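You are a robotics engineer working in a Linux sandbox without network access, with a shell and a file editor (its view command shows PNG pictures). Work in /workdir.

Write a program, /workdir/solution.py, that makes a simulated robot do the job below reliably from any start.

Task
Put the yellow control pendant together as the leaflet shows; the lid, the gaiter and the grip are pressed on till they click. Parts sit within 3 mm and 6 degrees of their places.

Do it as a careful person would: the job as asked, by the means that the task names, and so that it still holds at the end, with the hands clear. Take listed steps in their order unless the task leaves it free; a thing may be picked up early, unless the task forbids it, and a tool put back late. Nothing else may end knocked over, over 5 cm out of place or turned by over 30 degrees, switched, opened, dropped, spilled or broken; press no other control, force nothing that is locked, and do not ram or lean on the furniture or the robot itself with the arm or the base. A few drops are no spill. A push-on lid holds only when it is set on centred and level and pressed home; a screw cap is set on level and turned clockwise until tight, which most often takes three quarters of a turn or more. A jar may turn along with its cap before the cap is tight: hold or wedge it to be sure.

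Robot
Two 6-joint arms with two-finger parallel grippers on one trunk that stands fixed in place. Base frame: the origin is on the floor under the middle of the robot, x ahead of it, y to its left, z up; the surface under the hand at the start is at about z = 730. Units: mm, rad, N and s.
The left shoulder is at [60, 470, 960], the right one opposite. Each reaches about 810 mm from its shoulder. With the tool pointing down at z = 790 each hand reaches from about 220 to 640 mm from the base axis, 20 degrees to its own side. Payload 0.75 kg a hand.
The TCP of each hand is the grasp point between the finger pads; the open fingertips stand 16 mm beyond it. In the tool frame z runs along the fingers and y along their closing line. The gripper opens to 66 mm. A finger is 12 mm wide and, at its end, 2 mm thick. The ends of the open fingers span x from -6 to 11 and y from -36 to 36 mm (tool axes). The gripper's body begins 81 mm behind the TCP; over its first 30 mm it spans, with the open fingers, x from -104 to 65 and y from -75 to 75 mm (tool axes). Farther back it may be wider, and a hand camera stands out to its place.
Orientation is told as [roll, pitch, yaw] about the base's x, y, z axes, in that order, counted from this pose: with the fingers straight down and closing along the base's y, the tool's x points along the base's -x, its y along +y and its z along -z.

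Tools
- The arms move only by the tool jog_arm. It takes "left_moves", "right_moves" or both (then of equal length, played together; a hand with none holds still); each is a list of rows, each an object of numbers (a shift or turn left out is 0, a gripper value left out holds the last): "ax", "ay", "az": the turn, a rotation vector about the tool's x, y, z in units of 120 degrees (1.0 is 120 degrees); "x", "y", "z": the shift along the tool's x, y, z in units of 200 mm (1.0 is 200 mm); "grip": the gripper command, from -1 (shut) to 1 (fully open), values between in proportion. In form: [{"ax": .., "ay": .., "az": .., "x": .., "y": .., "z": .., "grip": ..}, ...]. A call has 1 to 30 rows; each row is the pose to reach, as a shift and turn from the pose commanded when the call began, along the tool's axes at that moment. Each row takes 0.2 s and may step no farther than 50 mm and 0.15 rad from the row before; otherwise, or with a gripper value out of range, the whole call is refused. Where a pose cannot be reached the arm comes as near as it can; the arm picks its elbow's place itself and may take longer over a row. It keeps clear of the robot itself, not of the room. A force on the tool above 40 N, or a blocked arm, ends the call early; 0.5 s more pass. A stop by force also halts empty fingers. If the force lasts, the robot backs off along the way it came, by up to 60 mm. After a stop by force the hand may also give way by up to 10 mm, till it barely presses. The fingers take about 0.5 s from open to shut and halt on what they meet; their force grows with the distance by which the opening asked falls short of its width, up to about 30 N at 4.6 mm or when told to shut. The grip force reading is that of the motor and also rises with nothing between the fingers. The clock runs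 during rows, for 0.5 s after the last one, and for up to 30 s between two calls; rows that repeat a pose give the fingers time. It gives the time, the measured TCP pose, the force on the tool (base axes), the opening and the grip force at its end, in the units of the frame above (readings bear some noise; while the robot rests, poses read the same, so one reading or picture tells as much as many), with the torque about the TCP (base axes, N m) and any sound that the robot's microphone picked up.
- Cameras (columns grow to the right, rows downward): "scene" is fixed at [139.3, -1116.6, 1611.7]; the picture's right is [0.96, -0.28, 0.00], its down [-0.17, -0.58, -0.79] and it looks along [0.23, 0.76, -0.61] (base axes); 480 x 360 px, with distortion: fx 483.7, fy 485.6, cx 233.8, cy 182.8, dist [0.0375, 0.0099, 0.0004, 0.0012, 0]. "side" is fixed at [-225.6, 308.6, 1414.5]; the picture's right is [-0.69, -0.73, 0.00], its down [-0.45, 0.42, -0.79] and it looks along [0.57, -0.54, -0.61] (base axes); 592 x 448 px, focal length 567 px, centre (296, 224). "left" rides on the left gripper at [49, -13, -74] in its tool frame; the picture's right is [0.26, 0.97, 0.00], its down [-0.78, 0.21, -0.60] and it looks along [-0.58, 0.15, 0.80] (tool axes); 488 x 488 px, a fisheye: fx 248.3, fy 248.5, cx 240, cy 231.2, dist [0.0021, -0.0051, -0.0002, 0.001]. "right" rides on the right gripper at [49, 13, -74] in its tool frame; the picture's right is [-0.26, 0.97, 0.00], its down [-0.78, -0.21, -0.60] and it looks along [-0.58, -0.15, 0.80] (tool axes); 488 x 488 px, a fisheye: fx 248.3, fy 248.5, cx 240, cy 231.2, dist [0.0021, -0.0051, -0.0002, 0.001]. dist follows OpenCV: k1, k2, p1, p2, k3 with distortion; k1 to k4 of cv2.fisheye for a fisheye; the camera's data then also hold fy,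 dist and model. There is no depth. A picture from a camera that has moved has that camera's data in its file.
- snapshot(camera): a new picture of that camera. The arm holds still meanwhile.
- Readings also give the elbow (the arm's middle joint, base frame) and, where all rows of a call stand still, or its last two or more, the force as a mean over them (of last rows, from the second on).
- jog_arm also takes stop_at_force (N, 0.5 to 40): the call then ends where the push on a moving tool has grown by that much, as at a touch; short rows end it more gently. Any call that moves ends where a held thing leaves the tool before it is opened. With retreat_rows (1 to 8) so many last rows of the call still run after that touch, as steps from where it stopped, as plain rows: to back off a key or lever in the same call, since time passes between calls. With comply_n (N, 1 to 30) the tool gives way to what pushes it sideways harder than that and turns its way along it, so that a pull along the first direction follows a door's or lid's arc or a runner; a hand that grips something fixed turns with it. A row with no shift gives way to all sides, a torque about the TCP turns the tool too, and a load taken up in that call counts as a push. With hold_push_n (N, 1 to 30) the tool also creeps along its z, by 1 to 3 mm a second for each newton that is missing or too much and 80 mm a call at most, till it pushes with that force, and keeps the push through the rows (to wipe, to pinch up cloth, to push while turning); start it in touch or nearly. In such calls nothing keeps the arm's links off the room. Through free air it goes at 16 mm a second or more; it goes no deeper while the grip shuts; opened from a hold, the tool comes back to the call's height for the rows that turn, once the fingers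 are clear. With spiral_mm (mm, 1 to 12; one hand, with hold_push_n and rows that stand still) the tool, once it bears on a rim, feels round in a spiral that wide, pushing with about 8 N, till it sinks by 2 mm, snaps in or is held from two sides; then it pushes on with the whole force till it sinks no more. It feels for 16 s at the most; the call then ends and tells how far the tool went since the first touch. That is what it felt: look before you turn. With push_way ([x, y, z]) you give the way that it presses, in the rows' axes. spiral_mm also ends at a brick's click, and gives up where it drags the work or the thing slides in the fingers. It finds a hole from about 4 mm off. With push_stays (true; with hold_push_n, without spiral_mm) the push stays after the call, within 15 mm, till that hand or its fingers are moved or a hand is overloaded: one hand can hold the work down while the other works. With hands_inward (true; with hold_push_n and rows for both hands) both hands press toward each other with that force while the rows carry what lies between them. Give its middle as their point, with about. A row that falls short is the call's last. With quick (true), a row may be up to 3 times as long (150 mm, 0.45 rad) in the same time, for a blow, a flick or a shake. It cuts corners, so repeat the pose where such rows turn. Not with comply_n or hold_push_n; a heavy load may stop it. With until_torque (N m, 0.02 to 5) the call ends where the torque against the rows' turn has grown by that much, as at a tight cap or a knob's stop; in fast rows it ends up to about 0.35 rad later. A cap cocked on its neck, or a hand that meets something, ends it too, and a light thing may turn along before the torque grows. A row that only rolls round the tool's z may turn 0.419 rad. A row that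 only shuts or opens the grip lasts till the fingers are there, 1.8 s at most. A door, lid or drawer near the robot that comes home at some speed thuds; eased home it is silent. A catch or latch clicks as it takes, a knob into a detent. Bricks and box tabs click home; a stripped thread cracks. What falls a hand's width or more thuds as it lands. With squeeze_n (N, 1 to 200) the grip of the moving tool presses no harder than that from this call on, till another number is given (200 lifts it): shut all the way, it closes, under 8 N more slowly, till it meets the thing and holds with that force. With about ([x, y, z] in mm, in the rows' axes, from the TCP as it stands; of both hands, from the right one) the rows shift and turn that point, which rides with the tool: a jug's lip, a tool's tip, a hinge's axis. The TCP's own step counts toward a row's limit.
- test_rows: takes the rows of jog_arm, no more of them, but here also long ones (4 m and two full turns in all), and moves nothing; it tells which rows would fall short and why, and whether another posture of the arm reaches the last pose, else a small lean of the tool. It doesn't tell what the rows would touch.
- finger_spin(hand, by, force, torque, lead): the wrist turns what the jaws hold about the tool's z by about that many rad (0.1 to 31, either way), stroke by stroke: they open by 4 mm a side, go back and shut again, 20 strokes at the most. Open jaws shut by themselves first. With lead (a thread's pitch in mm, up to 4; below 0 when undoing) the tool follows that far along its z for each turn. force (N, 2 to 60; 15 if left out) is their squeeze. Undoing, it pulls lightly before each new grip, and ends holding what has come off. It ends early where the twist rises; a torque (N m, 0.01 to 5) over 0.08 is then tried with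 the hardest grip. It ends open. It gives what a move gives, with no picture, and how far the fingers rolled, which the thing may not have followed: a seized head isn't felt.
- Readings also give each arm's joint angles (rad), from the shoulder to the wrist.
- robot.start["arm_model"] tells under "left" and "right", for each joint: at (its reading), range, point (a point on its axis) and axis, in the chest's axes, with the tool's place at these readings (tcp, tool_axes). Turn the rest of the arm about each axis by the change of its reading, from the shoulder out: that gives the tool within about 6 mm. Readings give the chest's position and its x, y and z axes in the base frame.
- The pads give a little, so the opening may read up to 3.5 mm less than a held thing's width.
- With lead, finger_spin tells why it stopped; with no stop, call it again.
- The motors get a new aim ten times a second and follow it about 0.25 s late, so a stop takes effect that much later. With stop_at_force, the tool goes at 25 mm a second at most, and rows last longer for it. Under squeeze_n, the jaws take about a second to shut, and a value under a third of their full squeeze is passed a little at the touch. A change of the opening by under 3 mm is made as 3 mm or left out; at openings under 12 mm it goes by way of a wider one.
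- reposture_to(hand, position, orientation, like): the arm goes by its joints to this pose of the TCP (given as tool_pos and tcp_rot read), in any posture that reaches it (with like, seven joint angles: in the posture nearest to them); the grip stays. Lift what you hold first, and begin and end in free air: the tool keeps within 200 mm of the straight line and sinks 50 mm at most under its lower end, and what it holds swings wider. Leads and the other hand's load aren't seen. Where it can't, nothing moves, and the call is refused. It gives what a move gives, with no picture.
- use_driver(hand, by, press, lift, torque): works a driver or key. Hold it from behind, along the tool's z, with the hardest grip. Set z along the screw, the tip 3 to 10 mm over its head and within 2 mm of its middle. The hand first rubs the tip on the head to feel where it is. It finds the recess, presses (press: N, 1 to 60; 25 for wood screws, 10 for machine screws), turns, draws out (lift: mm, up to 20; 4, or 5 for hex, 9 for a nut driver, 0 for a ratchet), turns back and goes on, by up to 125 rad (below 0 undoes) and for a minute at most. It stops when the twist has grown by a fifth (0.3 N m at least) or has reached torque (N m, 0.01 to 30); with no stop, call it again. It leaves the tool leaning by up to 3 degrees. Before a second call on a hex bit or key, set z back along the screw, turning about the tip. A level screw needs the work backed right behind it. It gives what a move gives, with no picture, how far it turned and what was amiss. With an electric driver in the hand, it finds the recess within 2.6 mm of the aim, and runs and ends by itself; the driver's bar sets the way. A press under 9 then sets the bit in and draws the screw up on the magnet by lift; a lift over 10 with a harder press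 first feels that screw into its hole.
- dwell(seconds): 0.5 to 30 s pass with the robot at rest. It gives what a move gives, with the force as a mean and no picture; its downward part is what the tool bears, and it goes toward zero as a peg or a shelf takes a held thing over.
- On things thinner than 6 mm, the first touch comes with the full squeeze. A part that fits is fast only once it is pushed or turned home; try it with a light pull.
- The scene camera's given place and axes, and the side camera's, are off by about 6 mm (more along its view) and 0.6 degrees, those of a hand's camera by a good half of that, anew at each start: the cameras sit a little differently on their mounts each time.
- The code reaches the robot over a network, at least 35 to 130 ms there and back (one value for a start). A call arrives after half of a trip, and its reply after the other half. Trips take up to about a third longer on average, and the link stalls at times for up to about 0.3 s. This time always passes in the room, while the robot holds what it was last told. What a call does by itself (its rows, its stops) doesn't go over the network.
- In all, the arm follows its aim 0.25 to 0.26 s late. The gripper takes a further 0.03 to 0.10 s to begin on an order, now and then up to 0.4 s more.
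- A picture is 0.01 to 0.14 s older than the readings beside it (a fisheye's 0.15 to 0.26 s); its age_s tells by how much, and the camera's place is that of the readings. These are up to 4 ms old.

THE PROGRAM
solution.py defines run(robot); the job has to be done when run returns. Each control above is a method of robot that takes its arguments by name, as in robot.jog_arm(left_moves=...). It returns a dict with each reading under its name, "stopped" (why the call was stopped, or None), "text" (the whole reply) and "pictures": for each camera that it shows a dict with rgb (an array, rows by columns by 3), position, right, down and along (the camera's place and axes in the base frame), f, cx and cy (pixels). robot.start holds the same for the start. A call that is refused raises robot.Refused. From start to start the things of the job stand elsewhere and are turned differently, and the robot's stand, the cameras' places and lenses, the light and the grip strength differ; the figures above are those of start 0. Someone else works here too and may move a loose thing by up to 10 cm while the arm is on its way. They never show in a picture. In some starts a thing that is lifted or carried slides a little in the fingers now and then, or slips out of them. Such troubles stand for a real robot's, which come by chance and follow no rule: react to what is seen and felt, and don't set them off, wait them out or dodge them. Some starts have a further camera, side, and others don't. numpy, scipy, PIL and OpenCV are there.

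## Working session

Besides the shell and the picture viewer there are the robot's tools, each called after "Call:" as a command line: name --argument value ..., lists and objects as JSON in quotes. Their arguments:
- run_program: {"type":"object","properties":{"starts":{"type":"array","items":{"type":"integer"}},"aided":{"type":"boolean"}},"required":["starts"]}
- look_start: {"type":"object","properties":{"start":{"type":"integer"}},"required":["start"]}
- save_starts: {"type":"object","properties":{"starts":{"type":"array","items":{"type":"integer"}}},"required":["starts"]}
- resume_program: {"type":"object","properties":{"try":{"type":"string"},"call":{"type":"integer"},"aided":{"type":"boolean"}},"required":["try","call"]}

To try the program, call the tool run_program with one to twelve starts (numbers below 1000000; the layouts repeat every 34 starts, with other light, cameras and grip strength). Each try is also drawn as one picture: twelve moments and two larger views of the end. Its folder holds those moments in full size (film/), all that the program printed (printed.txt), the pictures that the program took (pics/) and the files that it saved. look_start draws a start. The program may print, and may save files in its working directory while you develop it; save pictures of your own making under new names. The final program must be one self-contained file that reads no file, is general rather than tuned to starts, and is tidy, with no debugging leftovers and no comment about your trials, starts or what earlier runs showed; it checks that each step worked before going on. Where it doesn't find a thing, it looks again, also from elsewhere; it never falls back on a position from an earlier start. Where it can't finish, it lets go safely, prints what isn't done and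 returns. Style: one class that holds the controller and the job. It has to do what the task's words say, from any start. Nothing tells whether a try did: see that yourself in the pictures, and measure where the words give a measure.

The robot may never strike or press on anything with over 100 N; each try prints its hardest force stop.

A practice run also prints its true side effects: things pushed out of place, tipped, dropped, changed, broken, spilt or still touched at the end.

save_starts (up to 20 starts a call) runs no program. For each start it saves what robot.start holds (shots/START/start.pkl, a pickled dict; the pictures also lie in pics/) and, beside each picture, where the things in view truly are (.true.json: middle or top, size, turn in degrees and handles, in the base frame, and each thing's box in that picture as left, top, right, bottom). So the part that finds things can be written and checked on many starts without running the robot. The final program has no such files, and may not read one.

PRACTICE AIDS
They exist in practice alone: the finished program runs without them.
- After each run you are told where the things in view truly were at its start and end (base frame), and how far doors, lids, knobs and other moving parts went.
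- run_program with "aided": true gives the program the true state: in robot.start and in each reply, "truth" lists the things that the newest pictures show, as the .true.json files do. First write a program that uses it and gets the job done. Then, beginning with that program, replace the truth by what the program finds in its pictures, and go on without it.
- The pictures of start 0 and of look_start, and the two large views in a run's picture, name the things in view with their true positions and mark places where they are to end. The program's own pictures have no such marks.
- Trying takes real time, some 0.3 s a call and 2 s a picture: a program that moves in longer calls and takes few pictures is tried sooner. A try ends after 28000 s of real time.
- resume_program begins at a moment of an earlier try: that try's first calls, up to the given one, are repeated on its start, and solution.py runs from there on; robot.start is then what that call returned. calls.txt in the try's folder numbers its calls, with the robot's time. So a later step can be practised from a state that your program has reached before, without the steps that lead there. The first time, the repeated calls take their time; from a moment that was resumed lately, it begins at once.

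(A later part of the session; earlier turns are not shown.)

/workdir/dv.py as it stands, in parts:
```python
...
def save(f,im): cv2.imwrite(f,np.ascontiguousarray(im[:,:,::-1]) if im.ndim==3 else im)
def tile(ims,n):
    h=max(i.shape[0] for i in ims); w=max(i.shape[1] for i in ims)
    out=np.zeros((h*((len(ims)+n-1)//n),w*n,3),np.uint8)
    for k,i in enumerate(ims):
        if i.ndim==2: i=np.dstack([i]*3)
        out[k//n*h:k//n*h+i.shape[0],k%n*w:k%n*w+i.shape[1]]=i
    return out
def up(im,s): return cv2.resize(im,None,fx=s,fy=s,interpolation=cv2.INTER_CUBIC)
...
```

View /workdir/v/a.png

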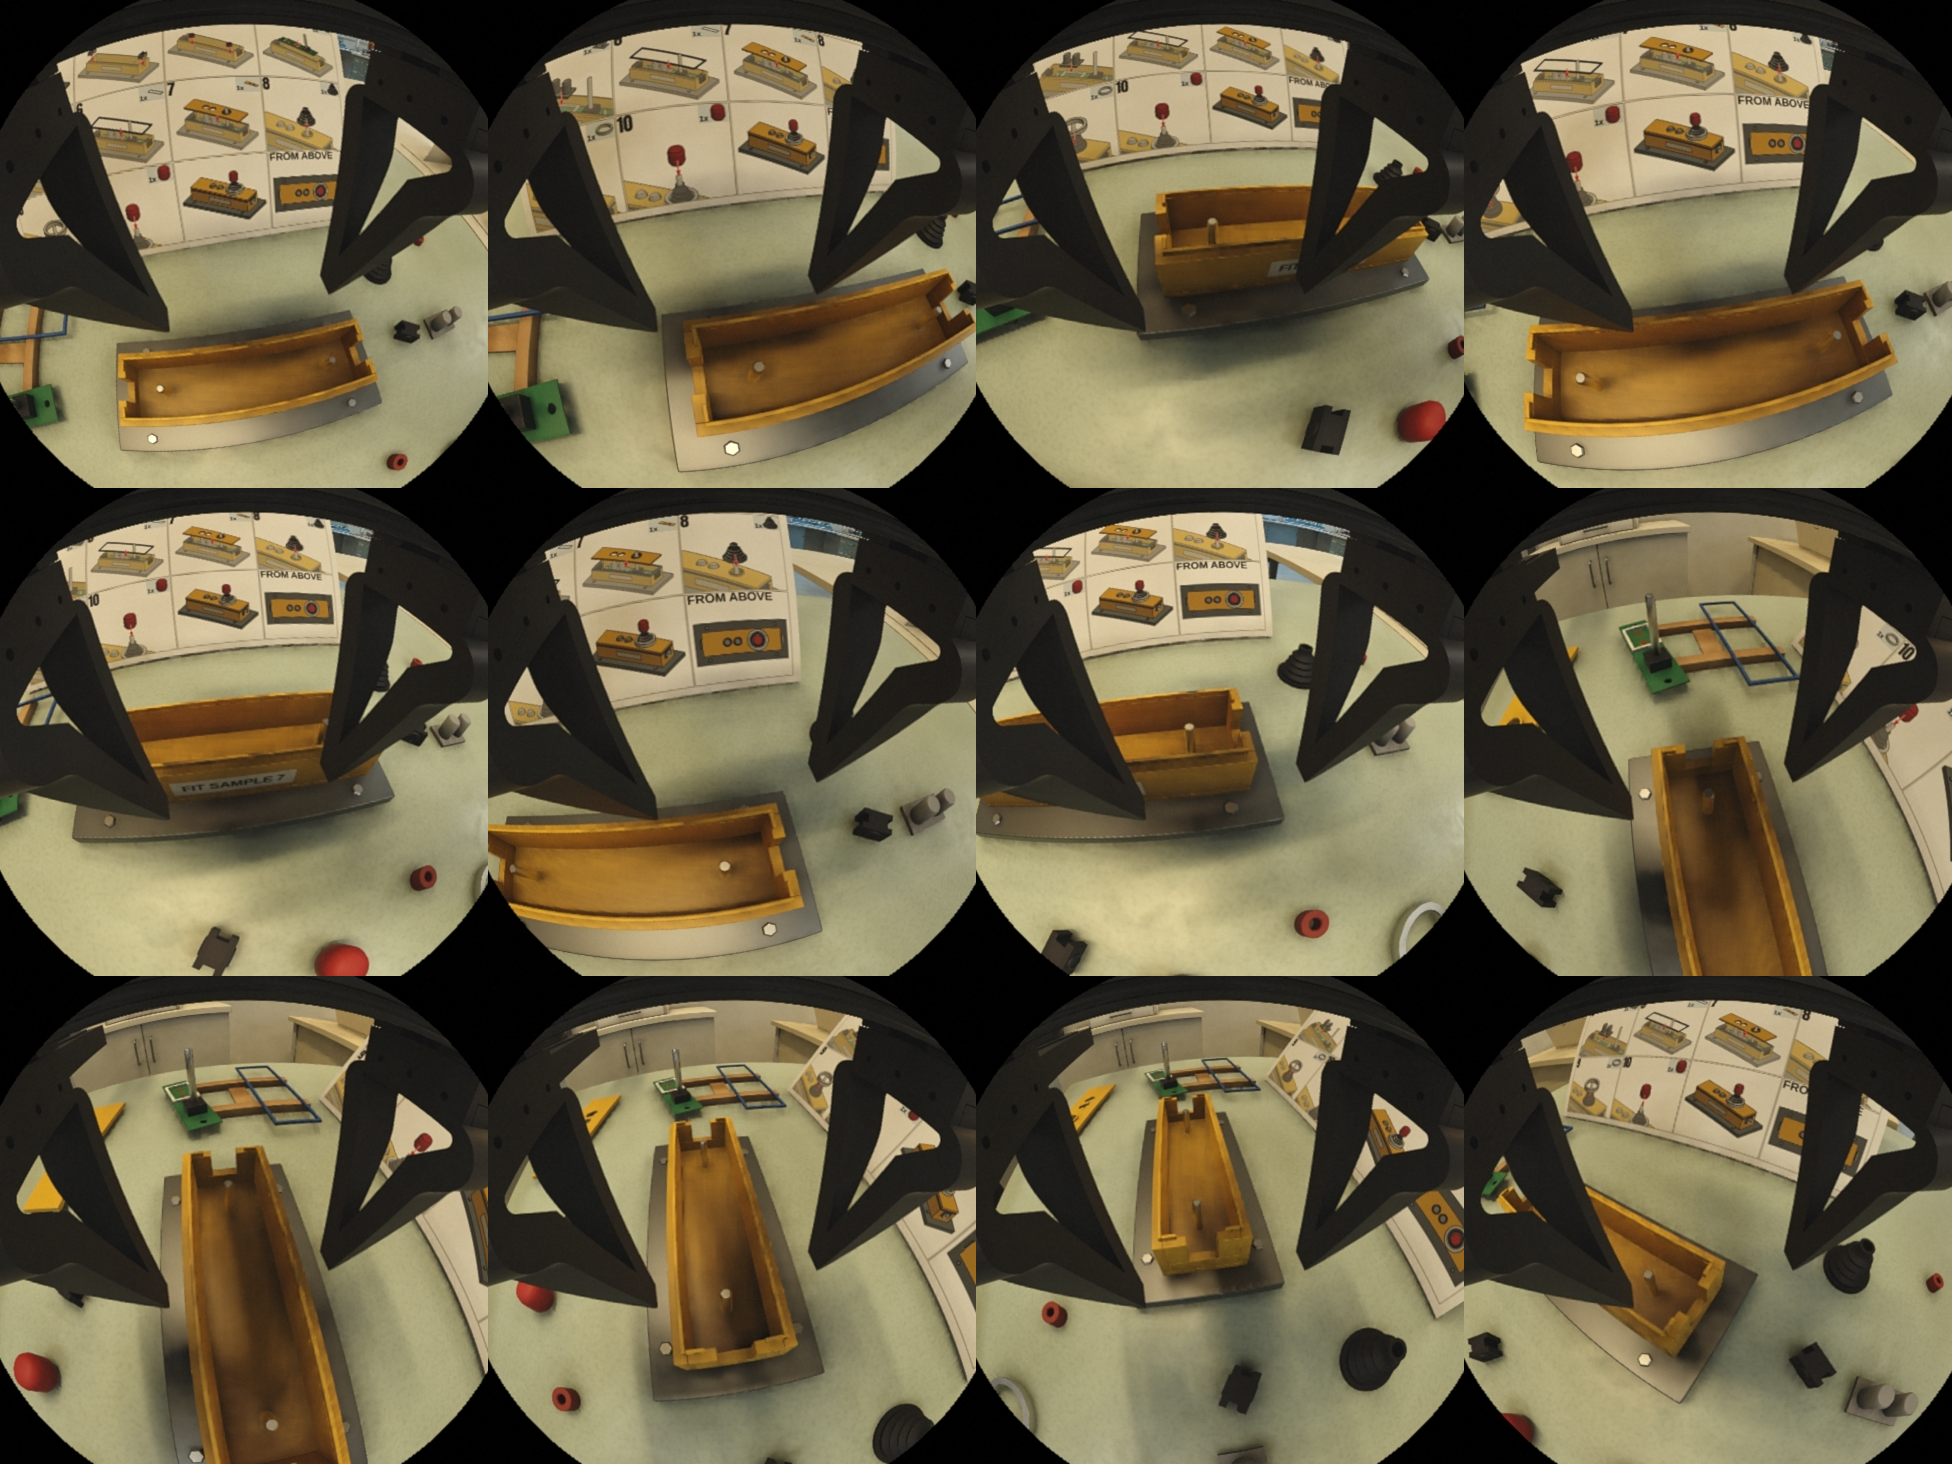

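View /workdir/v/b.png

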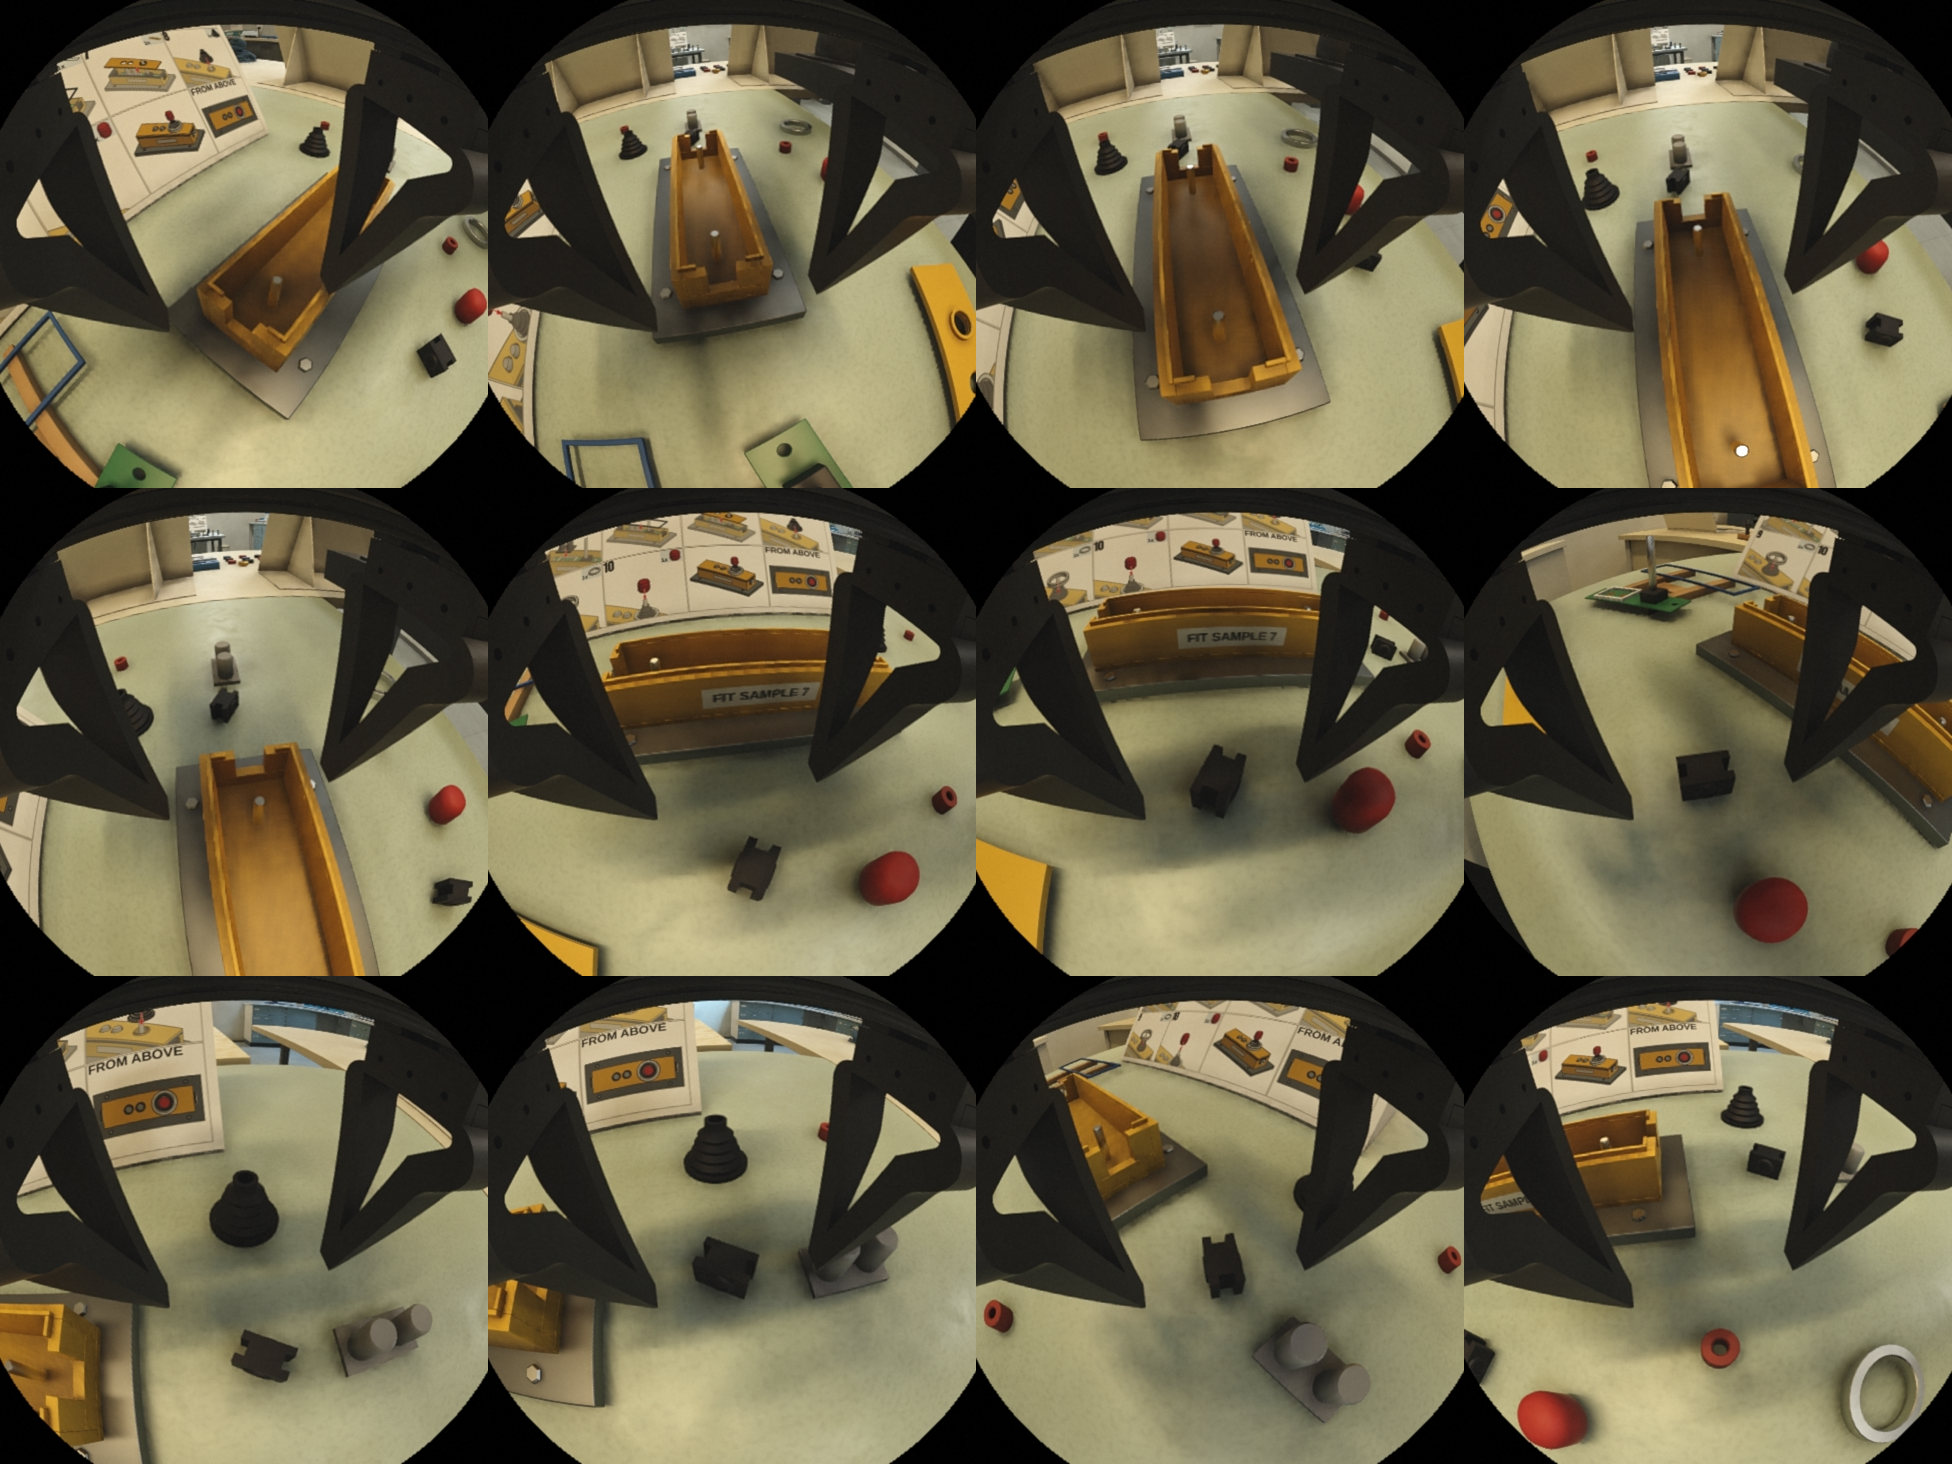

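View /workdir/v/c.png

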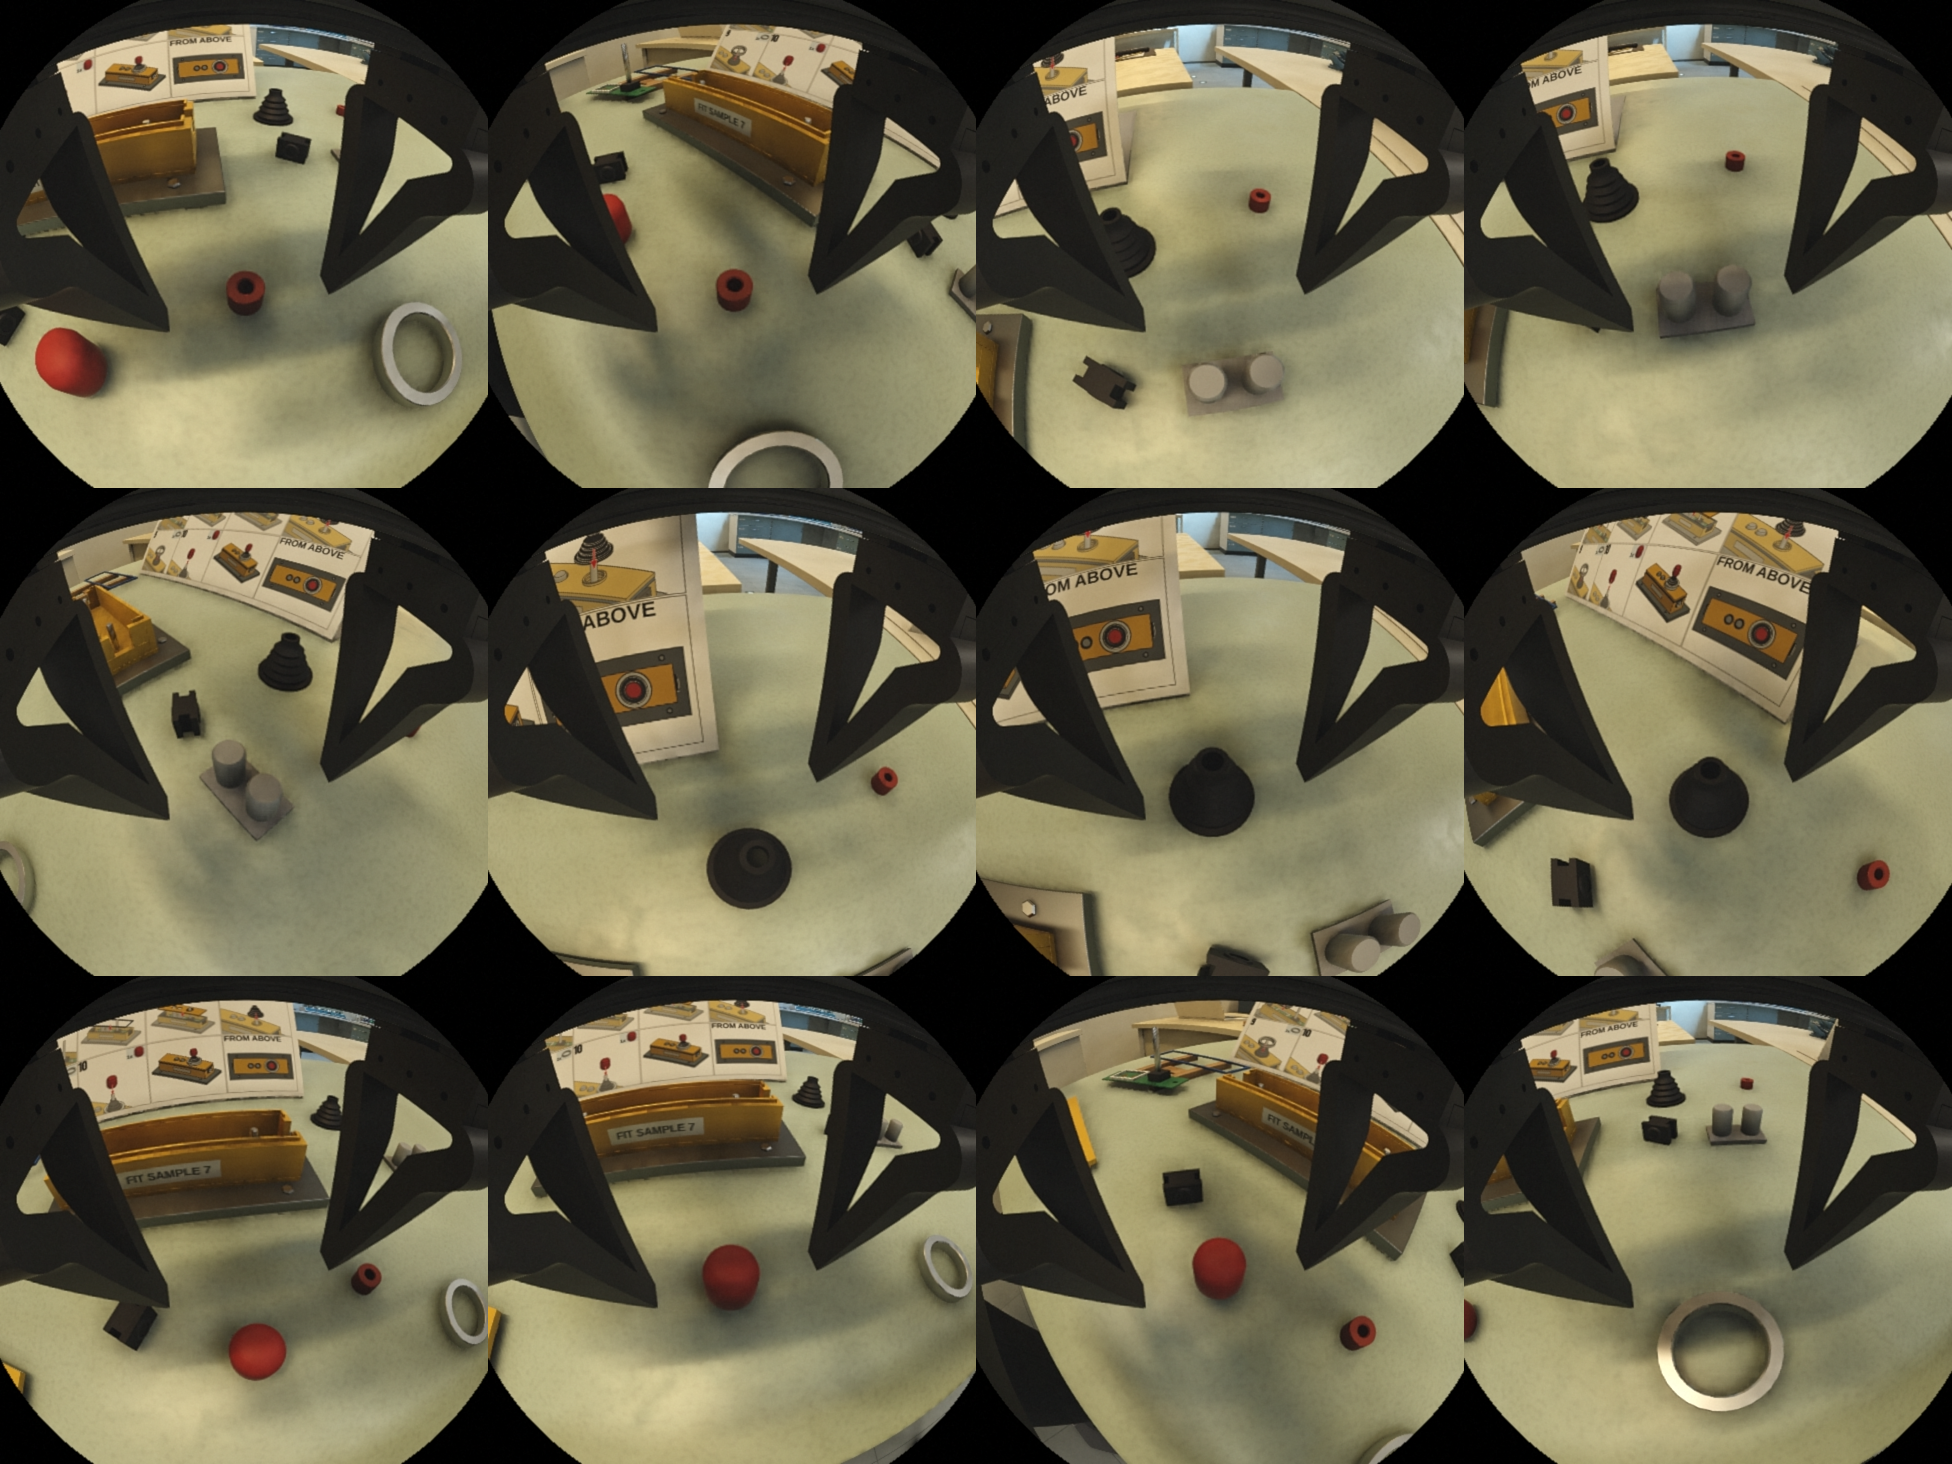

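View /workdir/v/d.png

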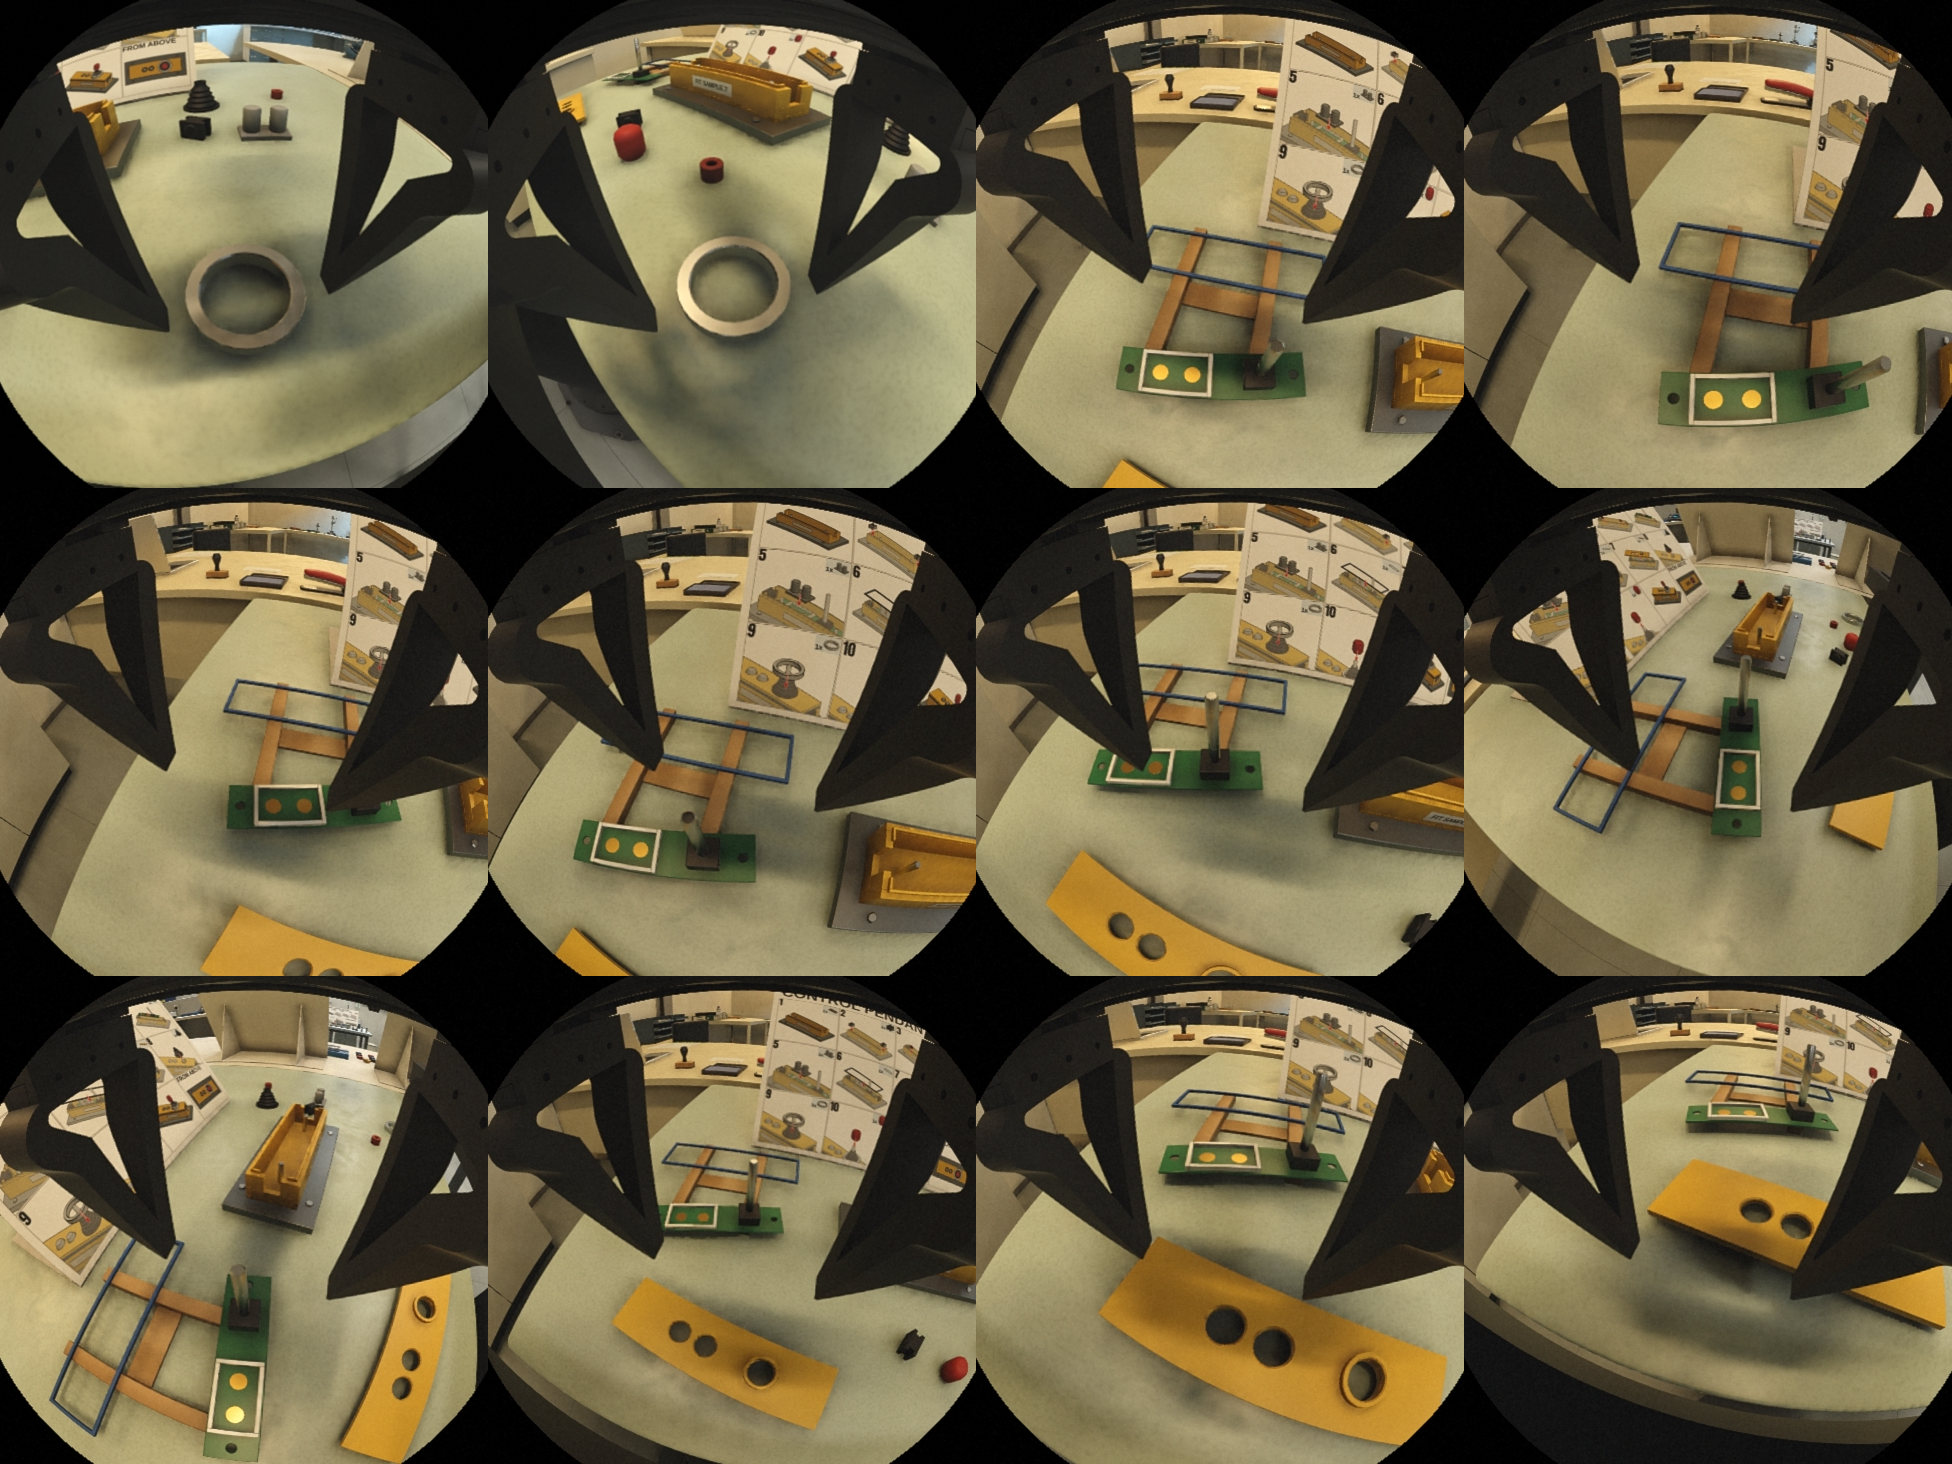

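View /workdir/v/e.png

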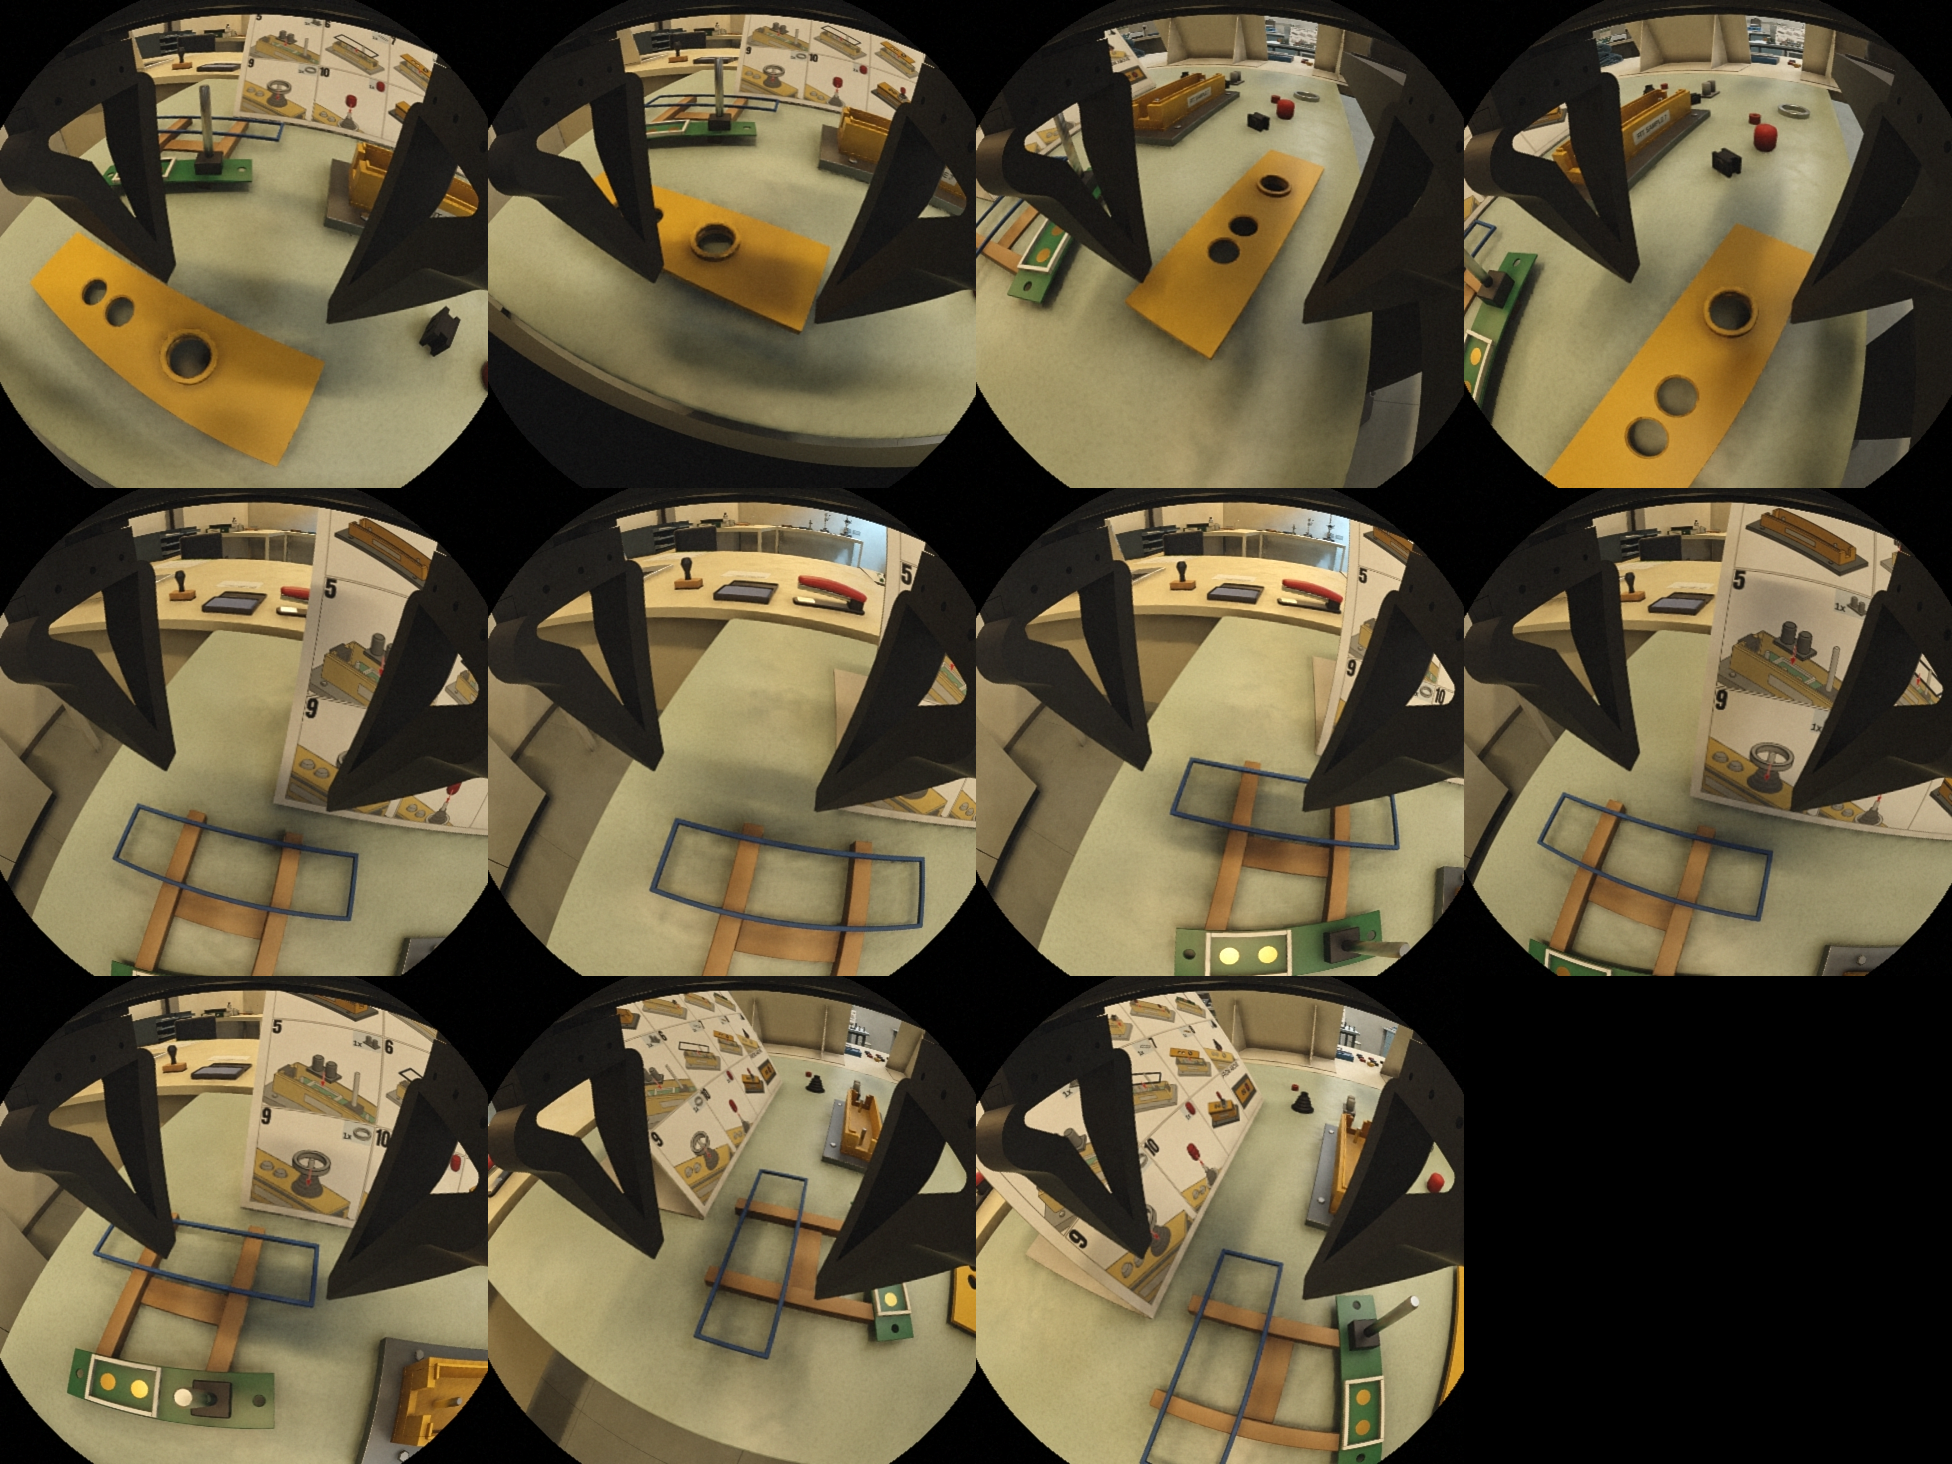

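```bash
cd /workdir
python3 -c "
from dv import *
L=pickle.load(open('runs/005_start9/log.pkl','rb'))
def crop(i,x,y,w=110,s=5):
    im=L[i]['pic']['rgb'][::-1,::-1]
    im=im[max(0,y-w//2):y+w//2,max(0,x-w//2):x+w//2]
    return np.clip(255*(up(im,s)/255.)**0.75,0,255).astype(np.uint8)
ims=[crop(13,235,270,150,4),crop(14,250,360,150,4),crop(10,225,255,150,4),crop(16,250,290,150,4),crop(6,235,240,150,4),crop(2,235,230,150,4)]
save('v/a.png',tile(ims,3))
"
```

```text
(no output)
```

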